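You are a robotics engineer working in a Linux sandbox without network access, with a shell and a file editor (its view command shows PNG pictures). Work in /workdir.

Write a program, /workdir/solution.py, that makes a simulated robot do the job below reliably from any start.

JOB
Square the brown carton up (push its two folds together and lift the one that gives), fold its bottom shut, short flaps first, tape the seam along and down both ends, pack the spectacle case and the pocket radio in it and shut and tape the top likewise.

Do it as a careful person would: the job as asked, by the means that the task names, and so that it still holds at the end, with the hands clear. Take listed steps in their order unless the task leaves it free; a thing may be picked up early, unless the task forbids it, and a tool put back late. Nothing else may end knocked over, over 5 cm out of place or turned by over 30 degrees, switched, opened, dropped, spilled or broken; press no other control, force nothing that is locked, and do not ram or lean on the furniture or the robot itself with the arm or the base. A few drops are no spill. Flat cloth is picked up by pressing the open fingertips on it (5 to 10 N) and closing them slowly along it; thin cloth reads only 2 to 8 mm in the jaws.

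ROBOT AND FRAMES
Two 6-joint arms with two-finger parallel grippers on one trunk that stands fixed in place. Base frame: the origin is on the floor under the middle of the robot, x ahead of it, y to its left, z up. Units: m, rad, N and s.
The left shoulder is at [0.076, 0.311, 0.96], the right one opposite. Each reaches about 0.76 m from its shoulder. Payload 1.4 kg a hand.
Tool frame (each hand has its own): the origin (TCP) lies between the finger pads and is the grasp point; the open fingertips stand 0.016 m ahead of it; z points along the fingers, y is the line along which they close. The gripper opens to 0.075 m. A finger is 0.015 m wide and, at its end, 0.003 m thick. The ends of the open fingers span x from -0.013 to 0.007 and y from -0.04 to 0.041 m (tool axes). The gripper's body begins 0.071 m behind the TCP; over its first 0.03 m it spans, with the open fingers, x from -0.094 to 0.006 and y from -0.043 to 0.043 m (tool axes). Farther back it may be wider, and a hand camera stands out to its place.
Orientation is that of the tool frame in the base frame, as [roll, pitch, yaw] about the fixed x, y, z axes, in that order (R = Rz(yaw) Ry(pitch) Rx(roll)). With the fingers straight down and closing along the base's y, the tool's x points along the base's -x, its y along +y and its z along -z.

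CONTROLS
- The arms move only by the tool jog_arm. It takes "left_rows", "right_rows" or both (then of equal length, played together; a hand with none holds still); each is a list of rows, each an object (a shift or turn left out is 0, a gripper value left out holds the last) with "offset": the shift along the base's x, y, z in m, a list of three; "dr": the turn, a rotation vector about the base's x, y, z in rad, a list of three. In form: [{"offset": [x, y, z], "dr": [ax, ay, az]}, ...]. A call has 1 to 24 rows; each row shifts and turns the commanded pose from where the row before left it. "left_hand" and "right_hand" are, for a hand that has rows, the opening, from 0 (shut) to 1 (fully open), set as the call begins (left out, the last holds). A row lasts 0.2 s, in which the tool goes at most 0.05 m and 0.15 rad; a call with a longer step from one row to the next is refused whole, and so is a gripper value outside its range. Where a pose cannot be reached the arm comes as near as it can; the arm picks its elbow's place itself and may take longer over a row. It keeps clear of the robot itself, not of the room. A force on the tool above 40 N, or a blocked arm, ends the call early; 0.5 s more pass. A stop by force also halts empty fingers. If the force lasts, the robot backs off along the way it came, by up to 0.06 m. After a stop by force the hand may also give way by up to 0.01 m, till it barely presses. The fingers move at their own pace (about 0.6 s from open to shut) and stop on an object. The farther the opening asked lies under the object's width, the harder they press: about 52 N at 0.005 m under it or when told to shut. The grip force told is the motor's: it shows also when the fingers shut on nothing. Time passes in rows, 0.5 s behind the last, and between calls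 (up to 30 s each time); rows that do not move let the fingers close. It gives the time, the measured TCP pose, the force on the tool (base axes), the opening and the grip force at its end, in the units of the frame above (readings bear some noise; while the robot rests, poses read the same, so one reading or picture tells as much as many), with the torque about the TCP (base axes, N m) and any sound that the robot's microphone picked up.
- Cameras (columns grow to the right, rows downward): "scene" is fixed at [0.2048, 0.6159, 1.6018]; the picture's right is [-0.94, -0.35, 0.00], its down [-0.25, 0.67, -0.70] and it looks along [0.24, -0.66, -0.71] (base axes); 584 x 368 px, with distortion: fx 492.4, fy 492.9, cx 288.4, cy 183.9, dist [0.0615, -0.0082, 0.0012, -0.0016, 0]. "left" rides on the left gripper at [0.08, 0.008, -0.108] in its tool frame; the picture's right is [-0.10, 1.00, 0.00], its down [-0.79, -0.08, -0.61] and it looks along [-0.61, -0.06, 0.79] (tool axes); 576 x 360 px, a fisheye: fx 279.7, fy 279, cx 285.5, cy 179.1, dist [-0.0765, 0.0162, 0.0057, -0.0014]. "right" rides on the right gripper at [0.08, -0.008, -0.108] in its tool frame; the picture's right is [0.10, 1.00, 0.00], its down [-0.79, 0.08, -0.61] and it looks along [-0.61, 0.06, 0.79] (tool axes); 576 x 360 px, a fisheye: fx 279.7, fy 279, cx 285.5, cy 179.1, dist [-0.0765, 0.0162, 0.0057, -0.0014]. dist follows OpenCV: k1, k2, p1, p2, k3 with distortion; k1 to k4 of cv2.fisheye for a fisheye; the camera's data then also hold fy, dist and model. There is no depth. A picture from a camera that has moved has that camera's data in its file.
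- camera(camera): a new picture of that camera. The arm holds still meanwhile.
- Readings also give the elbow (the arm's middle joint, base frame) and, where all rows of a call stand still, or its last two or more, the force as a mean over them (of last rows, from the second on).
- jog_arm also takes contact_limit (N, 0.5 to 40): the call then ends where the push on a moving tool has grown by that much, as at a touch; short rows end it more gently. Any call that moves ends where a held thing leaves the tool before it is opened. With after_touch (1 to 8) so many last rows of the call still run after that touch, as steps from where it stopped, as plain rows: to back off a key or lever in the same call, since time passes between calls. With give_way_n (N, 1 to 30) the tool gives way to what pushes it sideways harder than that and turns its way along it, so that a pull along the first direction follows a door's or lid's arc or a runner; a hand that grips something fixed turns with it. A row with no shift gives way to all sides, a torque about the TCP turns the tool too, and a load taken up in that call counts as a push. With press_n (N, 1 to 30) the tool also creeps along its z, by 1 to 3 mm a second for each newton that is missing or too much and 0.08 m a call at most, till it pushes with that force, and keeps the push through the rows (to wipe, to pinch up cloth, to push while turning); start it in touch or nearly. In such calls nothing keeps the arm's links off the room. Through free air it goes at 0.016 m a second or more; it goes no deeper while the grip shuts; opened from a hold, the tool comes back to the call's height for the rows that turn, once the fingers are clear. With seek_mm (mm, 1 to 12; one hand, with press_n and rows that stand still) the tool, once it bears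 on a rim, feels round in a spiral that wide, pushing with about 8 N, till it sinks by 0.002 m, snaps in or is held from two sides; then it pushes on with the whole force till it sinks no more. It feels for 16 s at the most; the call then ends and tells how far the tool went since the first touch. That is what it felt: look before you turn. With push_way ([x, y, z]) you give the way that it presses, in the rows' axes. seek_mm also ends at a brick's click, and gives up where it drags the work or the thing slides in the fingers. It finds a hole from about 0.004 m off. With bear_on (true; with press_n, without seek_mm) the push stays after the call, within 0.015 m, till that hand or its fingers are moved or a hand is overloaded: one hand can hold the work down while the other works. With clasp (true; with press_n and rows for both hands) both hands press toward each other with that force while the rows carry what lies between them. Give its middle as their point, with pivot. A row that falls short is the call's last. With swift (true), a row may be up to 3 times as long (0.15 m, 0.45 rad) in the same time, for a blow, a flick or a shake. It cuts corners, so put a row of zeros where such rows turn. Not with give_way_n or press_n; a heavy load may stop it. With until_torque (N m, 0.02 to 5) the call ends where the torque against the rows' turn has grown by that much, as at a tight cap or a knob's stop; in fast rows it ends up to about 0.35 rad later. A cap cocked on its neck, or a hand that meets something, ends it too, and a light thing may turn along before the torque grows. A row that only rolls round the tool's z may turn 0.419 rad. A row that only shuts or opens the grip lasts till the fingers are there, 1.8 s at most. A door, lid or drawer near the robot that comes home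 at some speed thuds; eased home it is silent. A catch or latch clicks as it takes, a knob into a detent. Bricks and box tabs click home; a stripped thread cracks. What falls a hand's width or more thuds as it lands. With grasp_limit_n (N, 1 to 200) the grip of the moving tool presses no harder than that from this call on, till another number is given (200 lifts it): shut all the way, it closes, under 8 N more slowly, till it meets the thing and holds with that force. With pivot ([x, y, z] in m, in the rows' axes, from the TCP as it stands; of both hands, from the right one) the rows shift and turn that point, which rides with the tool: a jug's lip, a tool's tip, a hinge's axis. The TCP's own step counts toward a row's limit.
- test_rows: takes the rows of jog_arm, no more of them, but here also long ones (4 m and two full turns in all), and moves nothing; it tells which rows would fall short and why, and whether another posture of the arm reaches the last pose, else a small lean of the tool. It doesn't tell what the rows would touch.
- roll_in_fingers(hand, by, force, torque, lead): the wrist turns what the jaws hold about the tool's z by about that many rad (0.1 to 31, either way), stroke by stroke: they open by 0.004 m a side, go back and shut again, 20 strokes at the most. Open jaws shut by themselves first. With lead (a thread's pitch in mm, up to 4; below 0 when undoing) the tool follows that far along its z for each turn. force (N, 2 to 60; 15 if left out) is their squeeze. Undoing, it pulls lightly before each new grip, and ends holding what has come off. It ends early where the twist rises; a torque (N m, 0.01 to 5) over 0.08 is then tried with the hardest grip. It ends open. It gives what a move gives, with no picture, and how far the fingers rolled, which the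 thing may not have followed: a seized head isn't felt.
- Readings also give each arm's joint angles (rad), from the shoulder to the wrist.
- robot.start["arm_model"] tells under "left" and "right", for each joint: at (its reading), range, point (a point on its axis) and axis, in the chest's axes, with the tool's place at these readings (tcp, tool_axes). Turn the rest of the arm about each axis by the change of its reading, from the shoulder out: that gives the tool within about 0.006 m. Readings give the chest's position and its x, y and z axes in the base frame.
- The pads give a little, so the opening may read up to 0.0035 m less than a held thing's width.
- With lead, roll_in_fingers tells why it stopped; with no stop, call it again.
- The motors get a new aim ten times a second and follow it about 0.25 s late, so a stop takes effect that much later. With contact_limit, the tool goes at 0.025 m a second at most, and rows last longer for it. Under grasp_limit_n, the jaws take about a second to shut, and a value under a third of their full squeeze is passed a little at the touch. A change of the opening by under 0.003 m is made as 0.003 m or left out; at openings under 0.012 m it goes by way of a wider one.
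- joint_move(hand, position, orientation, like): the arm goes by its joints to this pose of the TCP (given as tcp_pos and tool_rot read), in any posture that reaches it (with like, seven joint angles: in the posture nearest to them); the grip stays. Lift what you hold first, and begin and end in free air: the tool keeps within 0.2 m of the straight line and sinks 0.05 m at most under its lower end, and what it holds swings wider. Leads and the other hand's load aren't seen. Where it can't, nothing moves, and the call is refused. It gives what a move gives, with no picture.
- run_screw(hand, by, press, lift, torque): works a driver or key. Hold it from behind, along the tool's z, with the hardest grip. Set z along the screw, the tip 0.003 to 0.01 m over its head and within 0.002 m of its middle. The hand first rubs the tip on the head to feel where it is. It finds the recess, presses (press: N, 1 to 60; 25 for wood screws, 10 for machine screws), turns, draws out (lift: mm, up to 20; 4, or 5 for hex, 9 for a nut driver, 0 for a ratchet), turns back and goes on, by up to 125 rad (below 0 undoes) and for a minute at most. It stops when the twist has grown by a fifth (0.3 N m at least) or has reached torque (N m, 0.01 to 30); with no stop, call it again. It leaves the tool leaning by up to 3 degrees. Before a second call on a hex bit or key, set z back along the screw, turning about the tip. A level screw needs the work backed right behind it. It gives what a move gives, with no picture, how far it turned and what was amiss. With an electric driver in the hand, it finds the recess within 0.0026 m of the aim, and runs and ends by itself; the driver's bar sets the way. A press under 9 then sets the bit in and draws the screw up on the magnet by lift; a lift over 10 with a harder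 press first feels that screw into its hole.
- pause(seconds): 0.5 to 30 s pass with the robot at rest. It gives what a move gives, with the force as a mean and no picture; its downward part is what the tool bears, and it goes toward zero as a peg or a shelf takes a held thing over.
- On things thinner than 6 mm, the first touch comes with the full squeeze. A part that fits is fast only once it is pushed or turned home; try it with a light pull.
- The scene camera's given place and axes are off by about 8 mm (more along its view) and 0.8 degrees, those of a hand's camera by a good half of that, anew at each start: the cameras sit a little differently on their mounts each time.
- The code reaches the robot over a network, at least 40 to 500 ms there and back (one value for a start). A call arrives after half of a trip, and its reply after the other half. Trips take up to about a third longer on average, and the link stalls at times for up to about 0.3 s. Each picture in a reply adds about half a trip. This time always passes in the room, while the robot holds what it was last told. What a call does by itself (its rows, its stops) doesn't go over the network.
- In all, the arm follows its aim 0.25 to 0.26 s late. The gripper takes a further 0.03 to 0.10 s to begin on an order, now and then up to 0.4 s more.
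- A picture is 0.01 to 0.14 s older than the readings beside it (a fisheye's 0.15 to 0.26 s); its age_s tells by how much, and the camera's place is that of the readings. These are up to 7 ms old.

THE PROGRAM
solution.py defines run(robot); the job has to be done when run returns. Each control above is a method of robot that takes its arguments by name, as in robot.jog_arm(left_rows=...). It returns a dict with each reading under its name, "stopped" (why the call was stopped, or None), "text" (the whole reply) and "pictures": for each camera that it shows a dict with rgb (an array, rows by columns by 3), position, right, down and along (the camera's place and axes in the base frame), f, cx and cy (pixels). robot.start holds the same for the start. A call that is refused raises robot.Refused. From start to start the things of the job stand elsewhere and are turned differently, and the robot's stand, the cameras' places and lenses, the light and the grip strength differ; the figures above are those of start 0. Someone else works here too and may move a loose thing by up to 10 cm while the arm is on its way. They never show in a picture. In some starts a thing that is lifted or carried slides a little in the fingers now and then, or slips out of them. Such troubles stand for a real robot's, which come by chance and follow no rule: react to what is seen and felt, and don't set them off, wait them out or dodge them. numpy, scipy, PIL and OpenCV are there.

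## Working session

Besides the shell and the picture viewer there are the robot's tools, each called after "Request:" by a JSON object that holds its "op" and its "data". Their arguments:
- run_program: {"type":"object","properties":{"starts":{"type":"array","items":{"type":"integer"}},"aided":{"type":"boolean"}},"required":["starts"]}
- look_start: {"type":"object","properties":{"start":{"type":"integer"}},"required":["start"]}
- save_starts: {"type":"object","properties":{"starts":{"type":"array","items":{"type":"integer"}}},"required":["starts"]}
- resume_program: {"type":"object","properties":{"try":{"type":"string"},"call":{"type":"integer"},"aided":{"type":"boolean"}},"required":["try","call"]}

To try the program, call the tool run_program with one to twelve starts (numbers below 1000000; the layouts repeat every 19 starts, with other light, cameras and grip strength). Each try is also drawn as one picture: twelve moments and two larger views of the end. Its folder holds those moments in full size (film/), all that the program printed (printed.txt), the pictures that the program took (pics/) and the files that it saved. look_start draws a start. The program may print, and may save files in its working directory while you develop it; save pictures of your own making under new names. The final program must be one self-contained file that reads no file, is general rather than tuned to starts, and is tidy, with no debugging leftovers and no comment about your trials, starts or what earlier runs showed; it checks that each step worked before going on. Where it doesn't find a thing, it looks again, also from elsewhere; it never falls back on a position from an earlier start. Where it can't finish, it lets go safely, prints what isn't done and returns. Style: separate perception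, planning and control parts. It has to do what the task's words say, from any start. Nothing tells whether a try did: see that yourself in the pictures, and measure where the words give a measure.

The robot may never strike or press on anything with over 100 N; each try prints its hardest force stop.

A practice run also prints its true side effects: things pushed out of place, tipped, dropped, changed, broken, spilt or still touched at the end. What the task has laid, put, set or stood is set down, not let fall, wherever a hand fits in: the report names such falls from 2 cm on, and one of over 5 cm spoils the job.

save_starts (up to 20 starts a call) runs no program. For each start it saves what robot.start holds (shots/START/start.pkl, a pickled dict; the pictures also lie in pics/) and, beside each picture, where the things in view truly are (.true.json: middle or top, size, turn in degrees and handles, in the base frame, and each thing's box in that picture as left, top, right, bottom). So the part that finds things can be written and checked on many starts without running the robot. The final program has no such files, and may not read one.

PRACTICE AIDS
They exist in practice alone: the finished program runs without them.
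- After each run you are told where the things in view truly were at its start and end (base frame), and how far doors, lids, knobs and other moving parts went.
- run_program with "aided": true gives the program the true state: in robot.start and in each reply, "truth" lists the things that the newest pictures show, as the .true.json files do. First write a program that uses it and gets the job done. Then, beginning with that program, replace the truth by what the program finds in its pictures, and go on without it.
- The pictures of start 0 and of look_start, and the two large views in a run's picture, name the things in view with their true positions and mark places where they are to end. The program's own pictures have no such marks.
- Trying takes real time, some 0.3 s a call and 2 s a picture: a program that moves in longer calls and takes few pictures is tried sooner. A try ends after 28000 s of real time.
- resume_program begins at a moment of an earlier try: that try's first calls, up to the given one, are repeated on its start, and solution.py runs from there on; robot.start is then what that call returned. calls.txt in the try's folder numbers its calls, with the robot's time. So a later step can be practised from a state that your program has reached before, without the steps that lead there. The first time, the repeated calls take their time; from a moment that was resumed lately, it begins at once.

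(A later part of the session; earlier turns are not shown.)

```bash
cd /workdir/dev; cat src/4_perception*
```

```text
# ======================================================================================================================
# Perception
# ======================================================================================================================
def ramp(value, low, high):
    return np.clip((value - low) / (high - low), 0, 1).astype(np.float32)


class View:
    """A picture, sorted into colours, with its camera. `error` is the shift and turn of the camera from its reading.

    `joints` are those read at the arm that carries the camera, `robot` is spheres round both arms.
    """

    def __init__(self, name, picture, joints, robot, tint):
        self.name, self.lens, self.joints = name, picture, joints
        self.read_place = np.array(picture['position'], float)
        self.read_axes = frame(np.array(picture['along'], float), np.array(picture['right'], float))
        self.error = np.zeros(6)
        red, green, blue = np.moveaxis(np.log(cv2.GaussianBlur(np.float32(picture['rgb']), (0, 0), 0.7) + 4), -1, 0)
        features = np.stack([red - blue, (red + blue) / 2 - green, green], -1)
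        self.tint = self.table_tint(features) if tint is None else tint
        warmth, redness, light = np.moveaxis(features - self.tint, -1, 0)
        is_red, smooth = ramp(redness, 0.1, 0.35), cv2.GaussianBlur(warmth, (0, 0), 1.5)
        brown, blue = ramp(warmth, 0.3, 0.7) * (1 - is_red), ramp(warmth, -0.15, -0.55)
        table = ramp(np.abs(smooth), 0.15, 0.09) * ramp(light, -0.9, -0.6) * (1 - is_red)
        grey = np.clip(1 - table - brown - blue - is_red, 0, 1)
        paper = ramp(smooth, 0.08, 0.16) * ramp(warmth, 0.65, 0.5) * ramp(light, -0.25, 0.05)
        self.colours = {'red': is_red, 'blue': blue, 'brown': brown, 'table': table, 'worktop': table + brown,
                        'warmth': np.float32(warmth), 'paper': paper,
                        'bright': np.maximum(ramp(warmth, 0.5, 1.0), is_red), 'dark': grey * ramp(light, -0.1, -0.4)}
        rows, columns = np.indices(red.shape)
        within = np.hypot(columns - picture['cx'], rows - picture['cy']) < (278 if name in HANDS else np.inf)
        self.colours['seen'] = cv2.erode(np.float32(within), np.ones((5, 5)), borderValue=0)
        self.colours['clear'] = self.colours['seen'] * (1 - self.shadow_of(robot) * np.float32(grey > 0.4))

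    def shadow_of(self, spheres):
        """Where in the picture the spheres may be, given a wide margin."""
        mask = np.zeros(self.lens['rgb'].shape[:2], np.float32)
        rays, radii = spheres[:, :3] - self.read_place, 1.35 * spheres[:, 3] + 0.01
        ahead = (norm(rays) > radii + 0.04) & (unit(rays) @ self.read_axes[:, 2] > 0.35)
        sizes = 1.15 * self.lens['f'] * radii / norm(rays)
        for (column, row), size in zip(self.project(spheres[ahead, :3]), sizes[ahead]):
            cv2.circle(mask, (int(column), int(row)), int(size), 1, -1)
        return mask

    def table_tint(self, features):
        """The features of the table top: of the cooler part of what is seen in front of the robot."""
        x, y = np.meshgrid(np.linspace(0.36, 0.7, 40), np.linspace(-0.7, 0.3, 90))
        seen = sample(features, self.project(np.stack([x, y, 0 * x + TABLE], -1))).reshape(-1, 3)
        seen = seen[(seen[:, 2] > np.log(50)) & (seen[:, 0] > -0.5)]
        return np.median(seen[seen[:, 0] < np.percentile(seen[:, 0], 8) + 0.08], 0)

    @property
    def place(self):
        return self.read_place + self.error[:3]

    def project(self, points, error=None):
        error = self.error if error is None else error
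        ray = (points - self.read_place - error[:3]) @ (turned(error[3:]) @ self.read_axes)
        k, off = self.lens['dist'], norm(ray[..., :2]) + 1e-9
        if self.lens['model'] == 'fisheye':
            angle = np.arctan2(off, ray[..., 2])
            flat = ray[..., :2] * (angle * np.polyval([*k[3::-1], 1], angle ** 2) / off)[..., None]
        else:
            flat = ray[..., :2] / np.maximum(ray[..., 2:], 0.01)
            square = (flat ** 2).sum(-1, keepdims=True)
            decentring = np.array([k[3], k[2]])
            flat = flat * (np.polyval([k[4], k[1], k[0], 1], square) + 2 * (flat @ decentring)[..., None])
            flat = flat + square * decentring
        return flat * [self.lens['f'], self.lens['fy']] + [self.lens['cx'], self.lens['cy']]

    def shade(self, colour, pixels):
        return sample(self.colours[colour], pixels)

    def hits(self, points, boxes, share=np.inf):
        """Whether the rays toward the points meet a box, within that share of the way to the points."""
        hit = np.zeros(points.shape[:-1], bool)
        for box in boxes:
            start, way = (self.place - box.centre) @ box.axes, (points - self.place) @ box.axes + 1e-12
            a, b = (box.half - start) / way, (-box.half - start) / way
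            enter, leave = np.minimum(a, b).max(-1), np.maximum(a, b).min(-1)
            hit |= (enter < leave) & (leave > 0) & (enter < share)
        return hit


def sample(image, pixels):
    pixels = np.asarray(pixels, np.float32)
    flat = np.zeros((-(-pixels.size // 2048) * 1024, 2), np.float32)
    flat[:pixels.size // 2] = pixels.reshape(-1, 2)
    if not len(flat):
        return np.zeros(pixels.shape[:-1] + image.shape[2:])
    values = cv2.remap(image, flat.reshape(-1, 1024, 2), None, cv2.INTER_LINEAR).reshape(len(flat), -1)
    return values[:pixels.size // 2].reshape(pixels.shape[:-1] + image.shape[2:])


def core_of(thing):
    """The boxes that give the thing's shape when they are padded by its rounding."""
    return [Box(box.centre, box.axes, box.half - thing.rounding) for box in thing.parts()]


def edge_marks(boxes):
    """Points along the boxes' edges, as the number of the box, the place in it (-1 to 1) and the edge's axis."""
    marks = []
    for number, box in enumerate(boxes):
        for axis in range(3):
            count = int(box.half[axis] / 0.004)
            for a, b in ((-1, -1), (-1, 1), (1, -1), (1, 1)):
                marks += [(number, *np.roll([(2 * i + 1) / count - 1, a, b], axis), axis) for i in range(count)]
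    marks = np.array(marks)
    return marks[:, 0].astype(int), marks[:, 1:4], marks[:, 4].astype(int)


def mark_points(boxes, numbers, places):
    centres, axes, halves = (np.array(part)[numbers] for part in zip(*boxes))
    return centres + np.einsum('nij,nj->ni', axes, halves * places)


Match = namedtuple('Match', 'marks normals pixels sought')


def match_outline(view, thing, marks, screens, reach):
    """Seeks the thing's outline within `reach` pixels of where the model puts it; the boxes `screens` may hide it."""
    boxes, (numbers, places, edges) = core_of(thing), marks
    points = mark_points(boxes, numbers, places)
    ways = np.array([box.axes for box in boxes])[numbers, :, edges]
    aside = unit(np.cross(ways, points - view.place)) * norm(points - view.place)[:, None] / view.lens['f']
    aside *= np.where(view.hits(points + 0.3 * aside, boxes), -1, 1)[:, None]
    hit = view.hits(points + np.array([0.3, 2.5, 6, -2.0])[:, None, None] * aside, boxes)
    core, points = view.project(points), points + thing.rounding * unit(aside)
    pixels = view.project(points)
    chosen = np.flatnonzero(~hit[:3].any(0) & hit[3] & (view.shade('seen', pixels) > 0.5))
    chosen = chosen[~view.hits(points[chosen] + 3 * aside[chosen], screens, 0.98)]
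    points, pixels, aside = points[chosen], pixels[chosen], aside[chosen]
    normals = unit(view.project(points + 0.001 * ways[chosen]) - pixels) @ np.array([[0, 1.0], [-1, 0]])
    normals *= np.sign(((view.project(points + aside) - pixels) * normals).sum(-1))[:, None]
    steps = np.arange(-reach - 3, reach + 4)
    profile = view.shade(thing.colour, pixels[:, None] + steps[:, None] * normals[:, None])
    windows = np.lib.stride_tricks.sliding_window_view(profile, 7, axis=1)
    fall = windows @ np.array([1, 1, 1, 0, -1, -1, -1]) / 3
    best = np.argmax(fall - 0.25 * np.abs(steps[3:-3]) / reach, axis=1)
    window, fall = windows[np.arange(len(best)), best], fall[np.arange(len(best)), best]
    drops = np.maximum(-np.diff(window), 0) + 1e-6
    offset = best - reach + drops @ np.arange(-2.5, 3) / drops.sum(-1)
    found = pixels + offset[:, None] * normals
    beyond = found + 4 * normals
    clear = view.shade('clear', beyond) > 0.5
    good = (fall > 0.45) & clear
    return Match(chosen[good], normals[good], (found - pixels + core[chosen])[good], clear.sum())


def mount_shift(hand, views):
    """How far the hand's camera sits off its nominal place, in the tool frame, told by where it sees the open tips."""
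    place, axes = camera_mount(hand)
    view, dark = views[0], np.min([view.colours['dark'] for view in views], 0)
    wedge = np.array([(0.002, 0.001, 0.016), (0.002, 0.003, 0.016), (-0.012, 0.004, 0.016), (0.004, 0.001, -0.01),
                      (-0.036, 0.001, -0.01), (-0.036, 0.01, -0.01), (0.004, 0.01, -0.01)])

    def pixels(points, shift=ZERO):
        return view.project(view.place + (points - place - shift) @ axes @ view.read_axes.T)

    slopes, offsets = [np.eye(3) / 0.004], [ZERO]
    for side in (-1, 1):
        finger = (wedge + [0, OPEN / 2, 0]) * [1, side, 1]
        left, top = np.round(pixels(finger[0])).astype(int) - [16, 10]
        outline = cv2.convexHull(np.round((pixels(finger) - [left, top]) * 16).astype(np.int32))
        pattern = cv2.fillConvexPoly(np.zeros((36, 33), np.uint8), outline, 255, cv2.LINE_AA, 4).astype(np.float32)
        likeness = cv2.matchTemplate(dark[top - 24:top + 60, left - 26:left + 59], pattern, cv2.TM_CCOEFF_NORMED)
        _, best, _, found = cv2.minMaxLoc(likeness)
        if 0.8 < best < 0.995:
            slopes.append(np.array([pixels(finger[0], step) - pixels(finger[0]) for step in np.eye(3) / 1e3]).T * 1e3)
            offsets.append(np.subtract(found, [26, 24]))
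    return np.linalg.lstsq(np.vstack(slopes), np.concatenate(offsets), rcond=None)[0]


def likeness(views, probes, poses):
    """For rows of x, y and yaw: how well the probes show their colours, from -0.5 to 1, summed over the views."""
    total = 0
    for points, colour in probes:
        world = points @ np.swapaxes(yawed(poses[:, 2]), 1, 2) + (poses * [1, 1, 0])[:, None]
        for view in views:
            pixels = view.project(world)
            total = total + (1.5 * view.shade(colour, pixels) - 0.5 * view.shade('clear', pixels)).sum(-1)
    return total / sum(len(points) for points, _ in probes)


def search(views, thing, spread):
    """Where about the views show the thing, given the spread of its x, y and yaw; and how well they show it there."""
    probes, start = thing.probes(), np.array([thing.x, thing.y, thing.yaw])
    poses = start + np.array(spread) * np.random.default_rng(0).uniform(-1, 1, (int(300 + 2e4 * spread[0]), 3))
    poses[0] = start
    scores = likeness(views, probes, poses)
    tops = [maximise(lambda p: likeness(views, probes, p), poses[k], [0.02, 0.02, 12], 48, 6)
            for k in np.argsort(-scores)[:3]]
    score, pose = max(tops, key=lambda top: top[0])
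    return (thing.at(pose, pose[2]), score) if score > 1.04 * scores[0] + 0.02 else (thing, scores[0])


def align(view, things):
    """Turns a camera that is not calibrated yet until it roughly sees the things where they are."""
    start = view.error.copy()

    def score(turn):
        view.error = start + np.r_[ZERO, turn]
        return sum(likeness([view], probes, pose)[0] for probes, pose in placed_probes) - 5 * turn @ turn

    placed_probes = [(thing.probes(), np.array([[thing.x, thing.y, thing.yaw]])) for thing in things]
    score(maximise(lambda turns: np.array([score(turn) for turn in turns]), ZERO, [0.035] * 3, 40, 5)[1])


def front_edge(views):
    """The x at which the table's colour begins."""
    xs = np.arange(0.12, 0.5, 0.004)
    points = lattice(xs, np.linspace(-0.5, 0.1, 40), TABLE).reshape(len(xs), -1, 3)
    cover = sum(view.shade('worktop', view.project(points)).mean(1) for view in views)
    return xs[4 + np.argmax(np.convolve(cover, [1, 1, 1, 1, 0, -1, -1, -1, -1], 'valid'))]


def taped_spots(views, carton):
    """For spots along a shut carton's seam: whether they are in view, and whether tape lies on both flaps there."""
    own = lattice(np.linspace(-0.098, 0.098, 11), (-0.058, 0.058, -0.007, 0.007), RIM)
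    points, seen, taped = (carton.centre + own @ carton.axes.T).reshape(-1, 4, 3), False, False
    for view in views:
        pixels = view.project(points)
        warmth = view.shade('warmth', pixels)
        open_view = ((view.shade('brown', pixels) > 0.3) & (view.shade('clear', pixels) > 0.5)).all(1)
        open_view &= unit(view.place - points[:, 0])[:, 2] > 0.3
        seen, taped = seen | open_view, taped | open_view & (warmth[:, 2:].min(1) - warmth[:, :2].mean(1) > 0.2)
    return seen, taped


Sighting = namedtuple('Sighting', 'thing agreement doubt lesson')


class Calibration:
    """What the pictures have told of the errors of the readings.

    The state holds, for each arm, the offsets of its six joints and a shift, then the scene camera's shift and turn.
    """
    ARM_SPREAD = [0.01, 0.02, 0.025, 0.05, 0.03, 0.04, 0.004, 0.004, 0.004]
    SPREAD = np.array(2 * ARM_SPREAD + [0.01] * 3 + [0.012] * 3)
    WOBBLE = np.array([0.002] * 3 + [0.007] * 3)

    def __init__(self):
        self.state, self.covariance = np.zeros(24), np.diag(self.SPREAD ** 2)
        self.mount = {hand: ZERO for hand in HANDS}

    def offsets(self, hand):
        return np.split(self.state[9 * HANDS.index(hand):][:9], [6])

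    def camera_errors(self, view, states):
        if view.name not in HANDS:
            return states[:, 18:]
        arm, own = ARMS[view.name], states[:, 9 * HANDS.index(view.name):]
        (tcp, axes), (true_tcp, true_axes) = arm.pose(view.joints), arm.pose(view.joints + own[:, :6])
        place = true_tcp + own[:, 6:9] + true_axes @ ((view.read_place - tcp) @ axes + self.mount[view.name])
        return np.hstack([place - view.read_place, turn_between(axes, true_axes)])

    def correct(self, view):
        view.error = self.camera_errors(view, self.state[None])[0]
        return view

    def fit(self, views, things, screens, reaches=(10, 7, 5, 3, 3)):
        """Fits things and cameras to the outlines together. Gives the sightings."""
        spreads = [self.WOBBLE * (1 if view.name in HANDS else 0.1) for view in views] + [t.leeway for t in things]
        ends = np.cumsum([24] + [len(spread) for spread in spreads])
        slots = [slice(a, b) for a, b in zip(ends, ends[1:])]
        prior = np.diag(np.r_[np.zeros(24), np.concatenate(spreads) ** -2.0])
        prior[:24, :24] = np.linalg.inv(self.covariance)
        marks = [edge_marks(core_of(thing)) for thing in things]
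        x = np.zeros(ends[-1])
        for view, slot in zip(views, slots):
            x[slot] = view.error - self.camera_errors(view, self.state[None])[0]
        for reach in reaches:
            fitted = [thing.varied(x[slot]) for thing, slot in zip(things, slots[len(views):])]
            slopes, misses, sizes, owners, sought = self.linearise(views, fitted, marks, screens, slots, x, reach)
            step = 0 * x
            for _ in range(4):
                weights = 1 / (1 + ((misses + slopes @ step) / (reach / 3)) ** 2) / sizes ** 2
                information = slopes.T @ (slopes * weights[:, None]) + prior
                step = -np.linalg.solve(information, slopes.T @ (weights * misses) + prior @ x)
            x, misses = x + step, misses + slopes @ step
        covariance = np.linalg.inv(information)
        lesson, sightings = (self.state + x[:24], covariance[:24, :24]), []
        for number, (thing, slot) in enumerate(zip(things, slots[len(views):])):
            agreement = np.sum((owners == number) & (np.abs(misses) < 1.5 + 0.3 * sizes)) / (sought[number] + 4)
            doubt = np.sqrt(np.trace(covariance[slot, slot][:2, :2]))
            sightings.append(Sighting(thing.varied(x[slot]), agreement, doubt, lesson))
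        return sightings

    def learn(self, sighting):
        """Keeps what a sighting tells of the errors, if the model and the pictures agree well."""
        if sighting.agreement > 0.7:
            self.state, covariance = sighting.lesson
            self.covariance = 0.97 * covariance + 0.03 * np.diag(self.SPREAD ** 2) / 4

    def linearise(self, views, things, marks, screens, slots, x, reach):
        """For all outline points that are found: the slopes of their misses, the misses, their scatter and owners."""
        rows, sought = [], np.zeros(len(things))
        shapes = [[core_of(thing.varied(step * 1e-3)) for step in np.diag(thing.leeway)] for thing in things]
        for view, view_slot in zip(views, slots):
            errors = self.camera_errors(view, self.state + x[:24] + np.vstack([np.zeros(24), 1e-5 * np.eye(24)]))
            view.error = errors[0] + x[view_slot]
            for number, (thing, (numbers, places, _), slot) in enumerate(zip(things, marks, slots[len(views):])):
                others = screens + [box for other in things if other is not thing for box in other.hull()]
                match = match_outline(view, thing, marks[number], others, reach)
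                sought[number] += match.sought

                def miss(boxes, error=0):
                    points = mark_points(boxes, numbers[match.marks], places[match.marks])
                    return ((view.project(points, view.error + error) - match.pixels) * match.normals).sum(-1)

                core = core_of(thing)
                here, slopes = miss(core), np.zeros((len(match.marks), len(x)))
                slopes[:, view_slot] = np.array([miss(core, step) - here for step in 1e-5 * np.eye(6)]).T / 1e-5
                slopes[:, :24] = slopes[:, view_slot] @ (errors[1:] - errors[0]).T / 1e-5
                slopes[:, slot] = np.array([miss(boxes) - here for boxes in shapes[number]]).T * 1e3 / thing.leeway
                size = 2 * np.hypot(0.6, 0.001 * view.lens['f'] / norm(thing.centre - view.place))
                rows.append((slopes, here, 0 * here + size, 0 * here + number))
        return *(np.concatenate(part) for part in zip(*rows)), sought
```

```bash
cd /workdir/dev; sed -n 1,290p src/5_planning*
```

```text
# ======================================================================================================================
# Planning
# ======================================================================================================================
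@dataclass(frozen=True, eq=False)
class Aim:
    """The tool's point `at` (in its own frame) is to be at `point`, pushing with `force`."""
    point: np.ndarray
    axes: np.ndarray
    force: np.ndarray = field(default_factory=ZERO.copy)
    at: np.ndarray = field(default_factory=TIP.copy)

    def pose(self):
        return self.point - self.axes @ self.at, self.axes

    def moved(self, shift, force=ZERO):
        return Aim(self.point + shift, self.axes, force, self.at)


def poses_of(aims):
    return tuple(map(np.array, zip(*(aim.pose() for aim in aims))))


def room(spheres, boxes, other=None):
    """The free distance round each sphere: to the table, the trunk, the boxes and the other arm's spheres."""
    centres = spheres[..., :3]
    free = np.minimum(centres[..., 2] - TABLE, box_distance(centres, boxes + [TRUNK]))
    if other is not None:
        free = np.minimum(free, sphere_distance(centres, other) - np.minimum(1.5 * spheres[..., 3], 0.025))
    return free - spheres[..., 3]


def route(arm, start, goal, shape, boxes, other):
    """Joint angles to pass through on the way to the goal, or None. Near its ends the way may be as tight as they."""
    levers = np.array([0.45, 0.45, 0.35, 0.2, 0.2, 0.08])
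    steps = np.linspace(0, 1, 17)[:, None]
    rng = np.random.default_rng(0)

    def far(a, b):
        return norm((a - b) * levers)

    def free(q):
        return room(arm.spheres(q, shape), boxes, other).min(-1)

    at_start, at_goal = free(start) - 0.002, free(goal) - 0.002

    def clear(q):
        need = np.minimum(0.03, np.minimum(at_start + 0.15 * far(q, start), at_goal + 0.15 * far(q, goal)))
        return (free(q) >= need) & (arm.solve(*arm.pose(q))[1] > 0)

    def joined(a, b):
        return clear(a[..., None, :] + (b - a)[..., None, :] * steps[1:-1]).all(-1)

    if joined(start, goal):
        return [goal]
    firsts = seconds = np.empty((0, 6))
    for spread in (0.2, 0.35, 0.5, 0.6, 0.8, 0.8):
        vias = start + (goal - start) * rng.random((200, 1)) + spread * rng.normal(size=(200, 6))
        vias = np.clip(vias, arm.LOW + 0.1, arm.HIGH - 0.1)
        vias = vias[clear(vias)]
        out, home = joined(start, vias), joined(goal, vias)
        if (out & home).any():
            vias = vias[out & home]
            return [vias[np.argmin(far(vias, start) + far(vias, goal))], goal]
        firsts, seconds = np.vstack([firsts, vias[out]]), np.vstack([seconds, vias[home]])
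        if len(firsts) and len(seconds):
            length = far(firsts, start)[:, None] + far(firsts[:, None], seconds) + far(seconds, goal)
            i, j = np.unravel_index(np.argsort(length, axis=None)[:120], length.shape)
            good = np.flatnonzero(joined(firsts[i], seconds[j]))
            if len(good):
                return [firsts[i[good[0]]], seconds[j[good[0]]], goal]
    return None


def way_out(hand, tcp, axes, shape, boxes, other):
    """The shift that gets a hand clear of what it touches: back along its fingers and up, unless that is barred."""
    arm, liked = ARMS[hand], unit(0.7 * UP - axes[:, 2])

    def score(ways):
        q, margin = arm.solve(tcp + unit(ways)[:, None] * np.array([[0.015], [0.035], [0.06]]), axes)
        free = np.minimum(room(arm.spheres(q, shape), boxes, other).min(-1), 0.025)
        return free.mean(-1) / 0.01 + np.minimum(10 * margin.min(-1), 1) + unit(ways) @ liked

    return 0.06 * unit(maximise(score, liked, [0.6] * 3, 48, 4)[1])


def viewpoint(hand, target, wanted, boxes, other):
    """An aim from which the hand's camera has the target in the free part of its picture, near the wanted place."""
    arm, place, shape = ARMS[hand], camera_mount(hand)[0], hand_spheres(OPEN)

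    def poses(p):
        eye = wanted + p[:, :3]
        sight = unit(target - eye)
        axes = frame(sight, unit(arm.base - target) * [1, 1, 0] - 0.5 * UP) @ about(2, p[:, 3]) @ about(1, 0.3 + p[:, 4])
        return eye - axes @ place, axes

    def score(p):
        q, margin = arm.solve(*poses(p))
        ease = np.minimum(margin / 0.2, room(arm.spheres(q, shape), boxes, other).min(-1) / 0.045)
        return np.minimum(ease, 1) - 2 * norm(p[:, :3]) - 0.05 * np.abs(p[:, 3]) - 6 * p[:, 4] ** 2

    tcp, axes = poses(maximise(score, np.zeros(5), [0.05, 0.05, 0.05, 0.5, 0.06])[1][None])
    return Aim(tcp[0], axes[0], at=ZERO)


def ease(hand, tcp, axes, scenes, shape, other=None):
    """How easily a hand takes a row of poses, each among its own boxes: 1 is ample, below 0 it cannot."""
    q, margin = ARMS[hand].solve(tcp, axes)
    spheres = ARMS[hand].spheres(q, shape)
    free = np.stack([room(spheres[..., k, :, :], boxes, other) for k, boxes in enumerate(scenes)], -2)
    from_tips = np.r_[norm((shape[:, :3] - TIP) * [1, 0, 1]), np.ones(len(Arm.LINK_RADII))]
    return np.minimum(np.minimum(margin / 0.35, (free / np.minimum(0.25 * from_tips, 0.02)).min(-1)), 1.2)


def overall(eases):
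    return eases.min(-1) + 0.1 * eases.mean(-1)


ATTITUDES = np.array([tool(yaw, tilt, roll) for yaw in range(0, 360, 20) for tilt in (10, 28, 46, 64, 80)
                      for roll in range(0, 360, 30)])


def attitude(hand, points, shares, scenes, other=None, tilt=90, spin=ZERO):
    """The easiest axes for a shut hand whose tip goes through the points, as a function of the share of the way.

    On the way the hand turns by about the rotation vector `spin`. Also gives how easy it is.
    """
    points, shape = np.array(points), hand_spheres(0)

    def rate(axes):
        eases = ease(hand, points - axes @ TIP, axes, scenes, shape, other)
        return overall(eases - 3 * np.maximum(cos(tilt) + axes[..., 2, 2], 0))

    def varied(seed, p, shares):
        turn = (p[..., None, 3:] + spin / 2) * (2 * np.clip(shares, 0, 1)[:, None] - 1)
        return turned(turn) @ turned(p[..., None, :3]) @ seed

    tried = varied(ATTITUDES[:, None], np.zeros(6), shares)
    reached = np.argsort(-ARMS[hand].solve(points - tried @ TIP, tried)[1].min(-1))[:300]
    seeds, scores, best = ATTITUDES[reached], rate(tried[reached]), []
    for _ in range(3):
        seed = seeds[np.argmax(scores)]
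        scores[(seeds * seed).sum((1, 2)) > 2.2] = -np.inf
        best.append((*maximise(lambda p: rate(varied(seed, p, shares)) - (0.15 + 0.7 * norm(spin)) * norm(p[:, 3:]),
                               np.zeros(6), [0.2] * 3 + [0.12] * 3), seed))
    score, p, seed = max(best, key=lambda found: found[0])
    note('attitude', hand, score, np.degrees(2 * p[3:] + spin))
    return (lambda share: varied(seed, p, [share])[0]), score


def footing(carton, world):
    """How well a carton is placed: 1 if it is well on the table and clear of the other things, below 0 if it is not."""
    hull = carton.hull()[0]
    inside = carton.x - world.front - (0.06 if carton.lying or carton.shut else np.abs(hull.axes[0]) @ hull.half)
    return min(inside, *(plan_distance(hull, box) for box in world.surroundings() + world.reserved)) / 0.018


class Squaring:
    """The aims that raise the walls of a lying carton: the left hand backs its left fold, the right drives the other."""
    TIP_CORNERS = lattice((-0.013, 0.007), (-0.003, 0.003), 0.016)
    PRISING_ATTITUDES = ((30, 28, 15), (50, 25, 10), (65, 22, 0))

    def __init__(self, carton, prising_attitude=PRISING_ATTITUDES[0]):
        self.carton, self.along, self.prising_attitude = carton, carton.along, np.array(prising_attitude)
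        self.left_fold = carton.place + TABLE * UP - (HALF_LENGTH + HALF_WIDTH * cos(carton.corner)) * self.along
        for self.left_swing in (10, -8, -18):
            if ARMS['left'].solve(*self.backing(0).pose())[1] > 0.4:
                break
        for self.right_swing in (0, 10, 20, 30):
            if ARMS['right'].solve(*self.ramping(12, 0.03).pose())[1] > 0.25:
                break

    def right_fold(self, corner):
        return self.left_fold + 2 * (HALF_LENGTH + HALF_WIDTH * cos(corner)) * self.along + 2 * HALF_WIDTH * sin(corner) * UP

    def raised(self, corner):
        """The carton with its left fold where it is and its walls at another angle."""
        place = self.left_fold + (HALF_LENGTH + HALF_WIDTH * cos(corner)) * self.along
        return replace(self.carton.at(place, self.carton.yaw), corner=corner)

    def nudge(self, point, side, swing, tilt, lean, force):
        """The tips' lowest corner is at the point's height and their leading corner over it."""
        axes = tool(self.carton.yaw + 90 - side * swing, tilt) @ about(0, np.radians(side * lean))
        corners = self.TIP_CORNERS @ axes.T
        leading = corners[np.argmax(corners @ (side * self.along + 0.3 * UP))]
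        return Aim(point - [leading[0], leading[1], corners[:, 2].min()] + axes @ TIP, axes, force)

    def backing(self, corner, off=0.0, up=0.0, force=ZERO):
        point = self.left_fold - off * self.along + up * UP
        return self.nudge(point, 1, self.left_swing, 5, np.interp(corner, [20, 90], [33, 42]), force)

    def prising(self, corner, off=0.0, up=0.002, force=ZERO):
        """The tips' corner on the right fold, low enough for a push toward the left fold to lift it."""
        share = np.clip((corner - 15) / 30, 0, 1)
        point = self.right_fold(corner) + off * self.along + (up - 0.005 * min(1, corner / 10)) * UP
        return self.nudge(point, -1, *((1 - share) * self.prising_attitude + share * np.array([0, 32, 42])), force)

    def ramping(self, corner, off=0.0, up=0.0, force=ZERO):
        """The sloping back of the shut fingers under the raised right fold."""
        lean, back = np.interp(corner, [12, 95, 125], [28, 0, -5]), heading(self.carton.yaw - self.right_swing)
        axes = frame(-UP * cos(lean) - back * sin(lean) + (0.3 + self.right_swing / 150) * self.carton.across, back)
        point = self.right_fold(corner) + (off + 0.002) * self.along + (2 * CARD + up) * UP
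        return Aim(point, axes, force, np.array([-0.031, 0, -0.001]))

    def ease(self, boxes):
        stations = {'left': [self.backing(0, 0.02), self.backing(90)],
                    'right': [self.prising(0, 0.02), self.prising(14, 0.035), self.ramping(12, 0.025), self.ramping(50),
                              self.ramping(90), self.ramping(135)]}
        worst = np.inf
        for hand, aims in stations.items():
            q, margin = ARMS[hand].solve(*poses_of(aims))
            spheres = ARMS[hand].spheres(q, hand_spheres(0))
            free = box_distance(spheres[..., :3], boxes + [TRUNK]) - spheres[..., 3]
            worst = min(worst, margin.min() / 0.25, free.min() / 0.015)
        return min(worst, 1) + (self.left_swing - self.right_swing) / 300


def squaring_place(world):
    """The nearest place at which the flat carton can be squared with ease."""
    carton, boxes = world.carton, world.surroundings()

    def rate(x, y, yaw):
        there = carton.at((x, y), yaw)
        way = norm(there.place - carton.place) + 0.003 * abs(yaw - carton.yaw)
        return min(Squaring(there).ease(boxes), footing(there, world)) - 0.8 * way

    score, best = maximise(lambda p: np.array([rate(*row) for row in p]), [min(carton.x, 0.48), carton.y, -90],
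                           [0.025, 0.03, 8], 40, 6)
    note('squaring place', score, best, rate(carton.x, carton.y, carton.yaw), Squaring(carton.at(best, best[2])).left_swing, Squaring(carton.at(best, best[2])).right_swing)
    return carton if rate(carton.x, carton.y, carton.yaw) > score - 0.3 else carton.at(best, best[2])


def pinching(centre, axes, wall, angle, slant, side, reach):
    """The TCP and the tool's axes for fingers astride a long flap of a carton with that middle and those axes.

    The fingers slant to the right in the flap's plane; they are `side` along the flap and `reach` from its hinge.
    """
    out = OUTWARD[wall][1]
    flap = about(0, np.radians(out * angle))
    point = np.stack(np.broadcast_arrays(side, out * CARD / 2, reach), -1)
    own = [0, out * HALF_WIDTH, HALF_HEIGHT] + np.einsum('...ij,...j->...i', flap, point)
    return centre + own @ axes.T, axes @ flap @ about(1, np.radians(180 - slant))


class Upending:
    """How the left hand stands a lying carton up: by its upper flap, about its far lower edge, just above the table.

    A pinch is given by the fingers' slant in the flap's plane, their place along the flap and the flap's first bend.
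    """
    GAP, REACH = 0.044, 0.053

    def __init__(self, carton, target, pinch=None):
        self.carton, self.target, self.pinch = carton, target, pinch

    def pose(self, share):
        """The carton's middle and axes."""
        carton, target = self.carton, self.target
        start, end = carton.place + carton.depth * carton.across, target.place - SIDE * target.across
        moved = np.interp(share, [0.1, 0.75], [0, 1])
        edge = start + moved * (end - start) + (TABLE + np.interp(share, [0, 0.1, 0.8, 1], [0, 0.018, 0.018, 0])) * UP
        axes = yawed(carton.toward(target, moved).yaw) @ about(0, np.radians(np.interp(share, [0.03, 0.9], [90, 0])))
        return edge + axes @ [0, SIDE, carton.depth], axes

    def tool_pose(self, share, back, pinch):
        """The TCP and the tool's axes for rows of pinches; the bend also makes up for the carton's sag on the way."""
        slant, side, bend = np.moveaxis(np.clip(pinch, (0, -0.05, 0), (75, 0.05, 18)), -1, 0)
        bend = bend * np.interp(share, [0, 0.3], [1, 0]) + np.interp(share, [0, 0.3, 0.85, 1], [0, 6, 8, 0])
        return pinching(*self.pose(share), FAR, -bend, slant, side - back / 2, self.REACH + back)

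    def aim(self, share, back=0.0, force=ZERO):
        return Aim(*self.tool_pose(share, back, self.pinch), force, ZERO)

    def astride(self, back):
        """The open fingers on either side of the unbent flap."""
        return Aim(self.tool_pose(0, back, self.pinch * [1, 1, 0.3])[0], self.aim(0).axes, at=ZERO)

    def choose_pinch(self, boxes):
        stations = ((0, 0.06), (0, 0), (0.3, 0), (0.6, 0), (0.85, 0), (1, 0), (1, 0.06))
        parts = [part for number, part in enumerate(self.carton.own_parts()) if number not in (3 * FAR, 3 * FAR + 1)]
        scenes = [boxes + placed(parts, *self.pose(share)) for share, _ in stations]

        def rate(pinches):
            tcp, axes = (np.stack(part, 1) for part in zip(*(self.tool_pose(*at, pinches) for at in stations)))
            eases = ease('left', tcp, axes, scenes, hand_spheres(self.GAP))
            return overall(np.minimum(eases, 1)) - np.abs(pinches) @ [0, 4, 0.01]

        score, self.pinch = maximise(rate, (55, -0.01, 12), (10, 0.015, 5), 40, 5)
        note('upending', score, self.pinch * [1, 1000, 1])
        return self
```

```bash
cd /workdir/dev; sed -n 291,600p src/5_planning*
```

```text
class Creasing:
    """How the left hand bends a long flap in by its left corner. That takes no push, so the carton stays where it is."""
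    GAP, DEEPEST, RESTING = 0.036, 62, 32

    def __init__(self, carton, wall, slant=None):
        self.carton, self.wall, self.slant = carton, wall, slant

    def tool_pose(self, angle, back, slant):
        return pinching(self.carton.centre, self.carton.axes, self.wall, angle, slant, -0.092 - back * sin(slant),
                        0.055 + back * cos(slant))

    def aim(self, angle, back=0.0, force=ZERO):
        return Aim(*self.tool_pose(angle, back, self.slant), force, ZERO)

    def choose_slant(self, boxes, other):
        stations, slants = ((0, 0.06), (0, 0), (30, 0), (self.DEEPEST, 0), (self.RESTING, 0.06)), np.arange(40, 91, 2.0)
        boxes = boxes + [part for number, part in enumerate(self.carton.parts()) if number != 3 * self.wall + 1]
        tcp, axes = (np.stack(part, 1) for part in zip(*(self.tool_pose(*at, slants) for at in stations)))
        scores = overall(ease('left', tcp, axes, [boxes] * len(stations), hand_spheres(CARD), other))
        note('creasing', scores.max(), slants[np.argmax(scores)])
        self.slant = slants[np.argmax(scores)]
        return self


@dataclass(frozen=True, eq=False)
class Grasp:
    """How the tool sits on a kind of thing: the TCP and the tool's axes in the thing's own frame."""
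    kind: type
    point: np.ndarray
    axes: np.ndarray

    def in_tool(self, points):
        return (points - self.point) @ self.axes

    def shape(self):
        """Spheres round the hand and the thing, in the tool frame."""
        spheres = self.kind.own_spheres()
        spheres[:, :3] = self.in_tool(spheres[:, :3])
        return np.vstack([hand_spheres(self.kind.width), spheres])

    def held(self, tcp, axes):
        """The thing in a hand with that pose."""
        return Held(self.kind, tcp + axes @ self.in_tool(ZERO), axes @ self.axes.T)

    def on(self, thing, up=0.0, force=ZERO):
        """The aim that holds the thing where it is, or above that."""
        return Aim(thing.centre + up * UP, thing.axes @ self.axes, force, self.in_tool(ZERO))


CARRYING = Grasp(Gun, ZERO, tool(0, 20))
TAPING = Grasp(Gun, np.array([0.028, 0, 0.002]), tool(0, 14, 180))


class Seam:
    """The way of the tape over a standing carton, from its right end to its left.

    A station is the roller's place along the carton and above its top, and the dip of the gun's nose.
    """
    WALL, OVER, LOW = END + Gun.ROLLER_RADIUS, Gun.ROLLER_RADIUS, -0.045
    START = [(0.175, -0.01, 80), (0.155, LOW, 80), (WALL, LOW, 80), (WALL, 0.0, 80), (0.07, OVER, 79)]
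    MIDDLE = [(0.03, OVER, 52), (-0.02, OVER, 40)]
    FINISH = [(-0.07, OVER, 35), (-0.11, OVER, 30), (-WALL, -0.01, 28), (-WALL, LOW, 28), (-WALL, LOW, 56)]

    def __init__(self, carton, grasp=TAPING):
        self.carton, self.along, self.grasp = carton, carton.along, grasp
        self.tilt = np.interp(norm((carton.top - ARMS['left'].base) * [1, 1, 0]) + 0.3 * (carton.top[2] - 0.905),
                              [0.58, 0.7], [38, 60])

    def rolling(self, along, up, dip, push=0.0, lift=0.0):
        gun = frame(-self.carton.across, self.along * cos(dip) - UP * sin(dip))
        return Aim(self.carton.top + along * self.along + up * UP, gun @ self.grasp.axes,
                   push * self.along + lift * UP, self.grasp.in_tool(Gun.ROLLER))

    def pressing(self, up=0.0, force=ZERO):
        """The left hand's open fingers on both long flaps."""
        return Aim(self.carton.top - 0.025 * self.along + up * UP, tool(self.carton.yaw, self.tilt), force)

    def swept(self, stations):
        """Spheres round the right arm and the gun at the stations."""
        q = ARMS['right'].solve(*poses_of([self.rolling(*station) for station in stations]))[0]
        return ARMS['right'].spheres(q, self.grasp.shape()).reshape(-1, 4)

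    def ease(self, boxes):
        aims = [self.rolling(*station) for station in self.START + self.MIDDLE + self.FINISH]
        taping = ease('right', *poses_of(aims), [boxes] * len(aims), self.grasp.shape())
        pressing = ease('left', *poses_of([self.pressing(), self.pressing(0.07)]), [boxes] * 2, hand_spheres(0.05),
                        self.swept(self.START[:-1]))
        return min(taping.min(), pressing.min())

    def steadying(self, boxes):
        """Where the left fingertips can hold the carton down, near its middle and clear of the tape gun's finish."""
        carton, other, shape = self.carton, self.swept(self.FINISH), hand_spheres(0)

        def aims(p):
            offsets = np.clip(p[:, :2], [-0.085, 0], [0.07, 0.06])
            points = carton.top + offsets @ np.array([self.along, carton.across]) + 0.002 * UP
            return points, tool(carton.yaw + p[:, 2], p[:, 3], p[:, 4]), np.abs(offsets) @ [1.5, 4]

        def rate(p):
            points, axes, aside = aims(p)
            eases = ease('left', (points - axes @ TIP)[:, None], axes[:, None], [boxes + carton.hull()], shape, other)
            return np.minimum(eases[:, 0], 1) - aside - 0.3 * axes[:, 2, 2]

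        score, best = max((maximise(rate, [-0.04, 0.03, swing, 45, roll], [0.04, 0.03, 25, 12, 35], 80, 10)
                           for swing, roll in ((-30, 0), (-50, 60), (-50, -60))), key=lambda found: found[0])
        points, axes, _ = aims(best[None])
        note('steadying', score, best)
        return Aim(points[0], axes[0])


class Stroke(namedtuple('Stroke', 'wall side angle hold', defaults=[0])):
    """A fingertip's push on a flap: how far aside from its middle, and to which angle.

    With `hold`, the flap comes to lie on something at about that angle, and the tip then bears on it that much harder.
    """

    def angle_at(self, carton, bend):
        return min(carton.flaps[self.wall] + bend, self.angle)

    def touch(self, carton, bend, off=0.0):
        """The fingertip's place when the flap is bent by so much, and the flap's normal."""
        angle = self.angle_at(carton, bend)
        reach = np.interp(angle, [0, 50, 140], [0.064, 0.058, 0.042])
        point, normal = carton.on_flap(self.wall, angle, reach, self.side)
        return point + off * normal, normal

    def holds(self, carton, bend):
        return self.hold > 0 and carton.flaps[self.wall] + bend > self.angle + 1

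    def force(self, carton, bend):
        """The push on the flap; on an upright one it also bears down, which keeps the carton from sliding."""
        angle, normal = self.angle_at(carton, bend), self.touch(carton, bend)[1]
        push = np.interp(angle - carton.flaps[self.wall], [0, 25, 100, 150], [1, 3, 3.5, 5]) * (1 if self.wall < NEAR else 1.4)
        return -push * (normal + 0.25 * max(cos(angle), 0) * UP) - self.hold * self.holds(carton, bend) * UP


def full_bend(carton, strokes):
    return max(stroke.angle - carton.flaps[stroke.wall] for stroke in strokes.values())


def folding_attitude(hand, carton, strokes, boxes, other=None):
    """A hand's attitude for its stroke. Unless the other hand's spheres are given, it keeps to its half of the carton.

    A hand that is to hold a short flap leaves room for the far flap to be folded.
    """
    stroke, shares, offs = strokes[hand], (0, 0, 0.25, 0.5, 0.75, 1), (0.025, 0.004, 0.004, 0.004, 0.004, 0.004)
    if other is None:
        boxes = boxes + [Box(carton.centre - SIDES[hand] * 0.092 * carton.along, carton.axes, np.array([0.1, 0.14, 0.4]))]
    bends = np.multiply(shares, full_bend(carton, {hand: stroke}))
    scenes = [boxes + carton.folded({s.wall: s.angle_at(carton, bend) for s in strokes.values()}).parts() for bend in bends]
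    if stroke.hold and stroke.wall < NEAR:
        scenes[-1] += [carton.folded({FAR: angle}).parts()[3 * FAR + 1] for angle in (20, 35, 50, Creasing.DEEPEST)]
    return attitude(hand, [stroke.touch(carton, bend, off)[0] for bend, off in zip(bends, offs)], shares, scenes, other)


def easiest_strokes(carton, choices, boxes, others):
    """The first choice of strokes that is easy enough, else the easiest; and the hands' attitudes for it."""
    best = (-np.inf,)
    for strokes in choices:
        found = {hand: folding_attitude(hand, carton, strokes, boxes, others.get(hand)) for hand in strokes}
        score = min(score for _, score in found.values())
        note('strokes', list(strokes.values()), [score for _, score in found.values()])
        if score > best[0]:
            best = score, strokes, {hand: axes for hand, (axes, _) in found.items()}
        if score > 0.7:
            break
    return best[1:]


def folding_place(carton, world):
    """Where, and how turned, both hands reach the standing carton's short flaps with ease."""
    def rate(x, y, yaw):
        return min(footing(carton.at((x, y), yaw), world), 1) - np.hypot(3 * (x - 0.42), 2 * (y + 0.13)) - 0.015 * abs(yaw + 80)

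    score, best = maximise(lambda p: np.array([rate(*row) for row in p]), [0.44, -0.16, -80], [0.03, 0.05, 4], 48, 6)
    note('folding place', score, best)
    return carton.at(best, best[2])


def taping_place(carton, world):
    """Where, and how turned, the standing carton is best taped."""
    boxes = world.surroundings(Gun.name)
    shut = carton.folded(dict.fromkeys(range(4), 90))

    def rate(x, y, yaw):
        there = shut.at((x, y), yaw)
        placing = min(footing(there, world), (x - world.front - 0.07) / 0.02)
        return min(Seam(there).ease(boxes), placing, 1) - 1.5 * np.hypot(x - 0.44, y + 0.14) - 0.005 * abs(yaw + 47)

    score, best = maximise(lambda p: np.array([rate(*row) for row in p]), [0.45, -0.16, -47], [0.025, 0.04, 6], 32, 5)
    note('taping place', score, best)
    return carton.at(best, best[2])


def tipping_place(carton, world):
    """Where the standing carton is best tipped away from the robot."""
    def rate(x, y, yaw):
        there = carton.at((x, y), yaw)
        lying = Carton(*(there.place + 0.04 * there.across)[:2], yaw, shut=True)
        edge = x - carton.depth * there.across[0] - END * abs(there.along[0]) - world.front
        placing = min(footing(there, world), footing(lying, world), edge / 0.02 + 2.5, 1)
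        return placing - 2 * np.hypot(x - 0.43, y + 0.12) - 0.015 * abs(yaw + 78)

    score, best = maximise(lambda p: np.array([rate(*row) for row in p]), [0.45, -0.15, -78], [0.03, 0.04, 6], 48, 6)
    note('tipping place', score, best)
    return carton.at(best, best[2])


def parking_place(gun, work, world):
    """Where the tape gun can be laid down from the carrying grasp and taken in the taping grasp, clear of the work."""
    boxes, body = world.surroundings(Gun.name), Gun.own_spheres()[:, :3]

    def rate(x, y, yaw):
        there = gun.at((x, y), yaw)
        aims = [grasp.on(there, up) for grasp in (CARRYING, TAPING) for up in (0, 0.09)]
        way = np.array([body @ yawed(on.yaw).T + on.centre for on in (gun.toward(there, t) for t in (0.3, 0.6, 1))])
        clear = min((norm((way[-1] - work.place)[:, :2]).min() - 0.17) / 0.05, box_distance(way, boxes).min() / 0.04,
                    (x - world.front - 0.04) / 0.05)
        eases = ease('right', *poses_of(aims), [boxes] * len(aims), hand_spheres(0.055))
        return min(eases.min(), clear, 1) - norm(there.place - gun.place) - 0.002 * abs(yaw - gun.yaw)

    score, best = maximise(lambda p: np.array([rate(*row) for row in p]), [gun.x, gun.y - 0.03, 55], [0.03, 0.04, 15], 40, 6)
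    note('parking place', score, best)
    return gun.at(best, best[2])


class Packing:
    """How the left hand stands an item in the carton: toward its right end, clear of the left flap's sweep.

    The item is gripped near that end, so that the hand's camera fits in too, and leans so that the fingers do.
    """
    BERTHS = {Case: (0.028, 0.023, 10, 0.038), Radio: (0.042, -0.032, -10, 0.025)}

    def __init__(self, kind, turn=0):
        self.kind, self.turn = kind, turn
        self.along, self.across, self.lean, ahead = self.BERTHS[kind]
        self.grasp = Grasp(kind, ahead * heading(turn) + (kind.half[2] - 0.013) * UP, tool(turn, 38))

    def way(self, carton):
        """The item over the flaps, within them, and in its place."""
        stations = ((self.kind.half[0] - 0.093, 0.6, 0.187), (self.along, 0.8, 0.135), (self.along, 1, 2 * CARD + 0.002))
        return [self.kind(*(carton.place + along * carton.along + share * self.across * carton.across)[:2],
                          carton.yaw + self.turn, TABLE + up, share * self.lean * cos(self.turn))
                for along, share, up in stations]

    def ease(self, stations, boxes):
        aims = [self.grasp.on(item) for item in stations]
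        return ease('left', *poses_of(aims), [boxes] * len(aims), hand_spheres(self.kind.width + 0.01)).min()


def packing_for(item, world):
    """The way round in which the item is more easily taken."""
    stations, boxes = [item, replace(item, base=item.base + 0.08)], world.surroundings(item.name)
    note('packing for', [Packing(type(item), turn).ease(stations, boxes) for turn in (0, 180)])
    return max((Packing(type(item), turn) for turn in (0, 180)), key=lambda packing: packing.ease(stations, boxes))


def packing_place(carton, world):
    """Where the open carton is within easy reach of the left hand."""
    boxes = world.surroundings()

    def rate(x, y, yaw):
        there = carton.at((x, y), yaw)
        reach = min(Packing(kind).ease(Packing(kind).way(there), boxes) for kind in Packing.BERTHS)
        return min(reach, footing(there, world), 1) - 1.5 * np.hypot(x - 0.44, y + 0.12) - 0.005 * abs(yaw + 55)

    score, best = maximise(lambda p: np.array([rate(*row) for row in p]), [0.42, -0.14, -55], [0.04, 0.05, 10], 48, 6)
    note('packing place', score, best)
    return carton.at(best, best[2])
```

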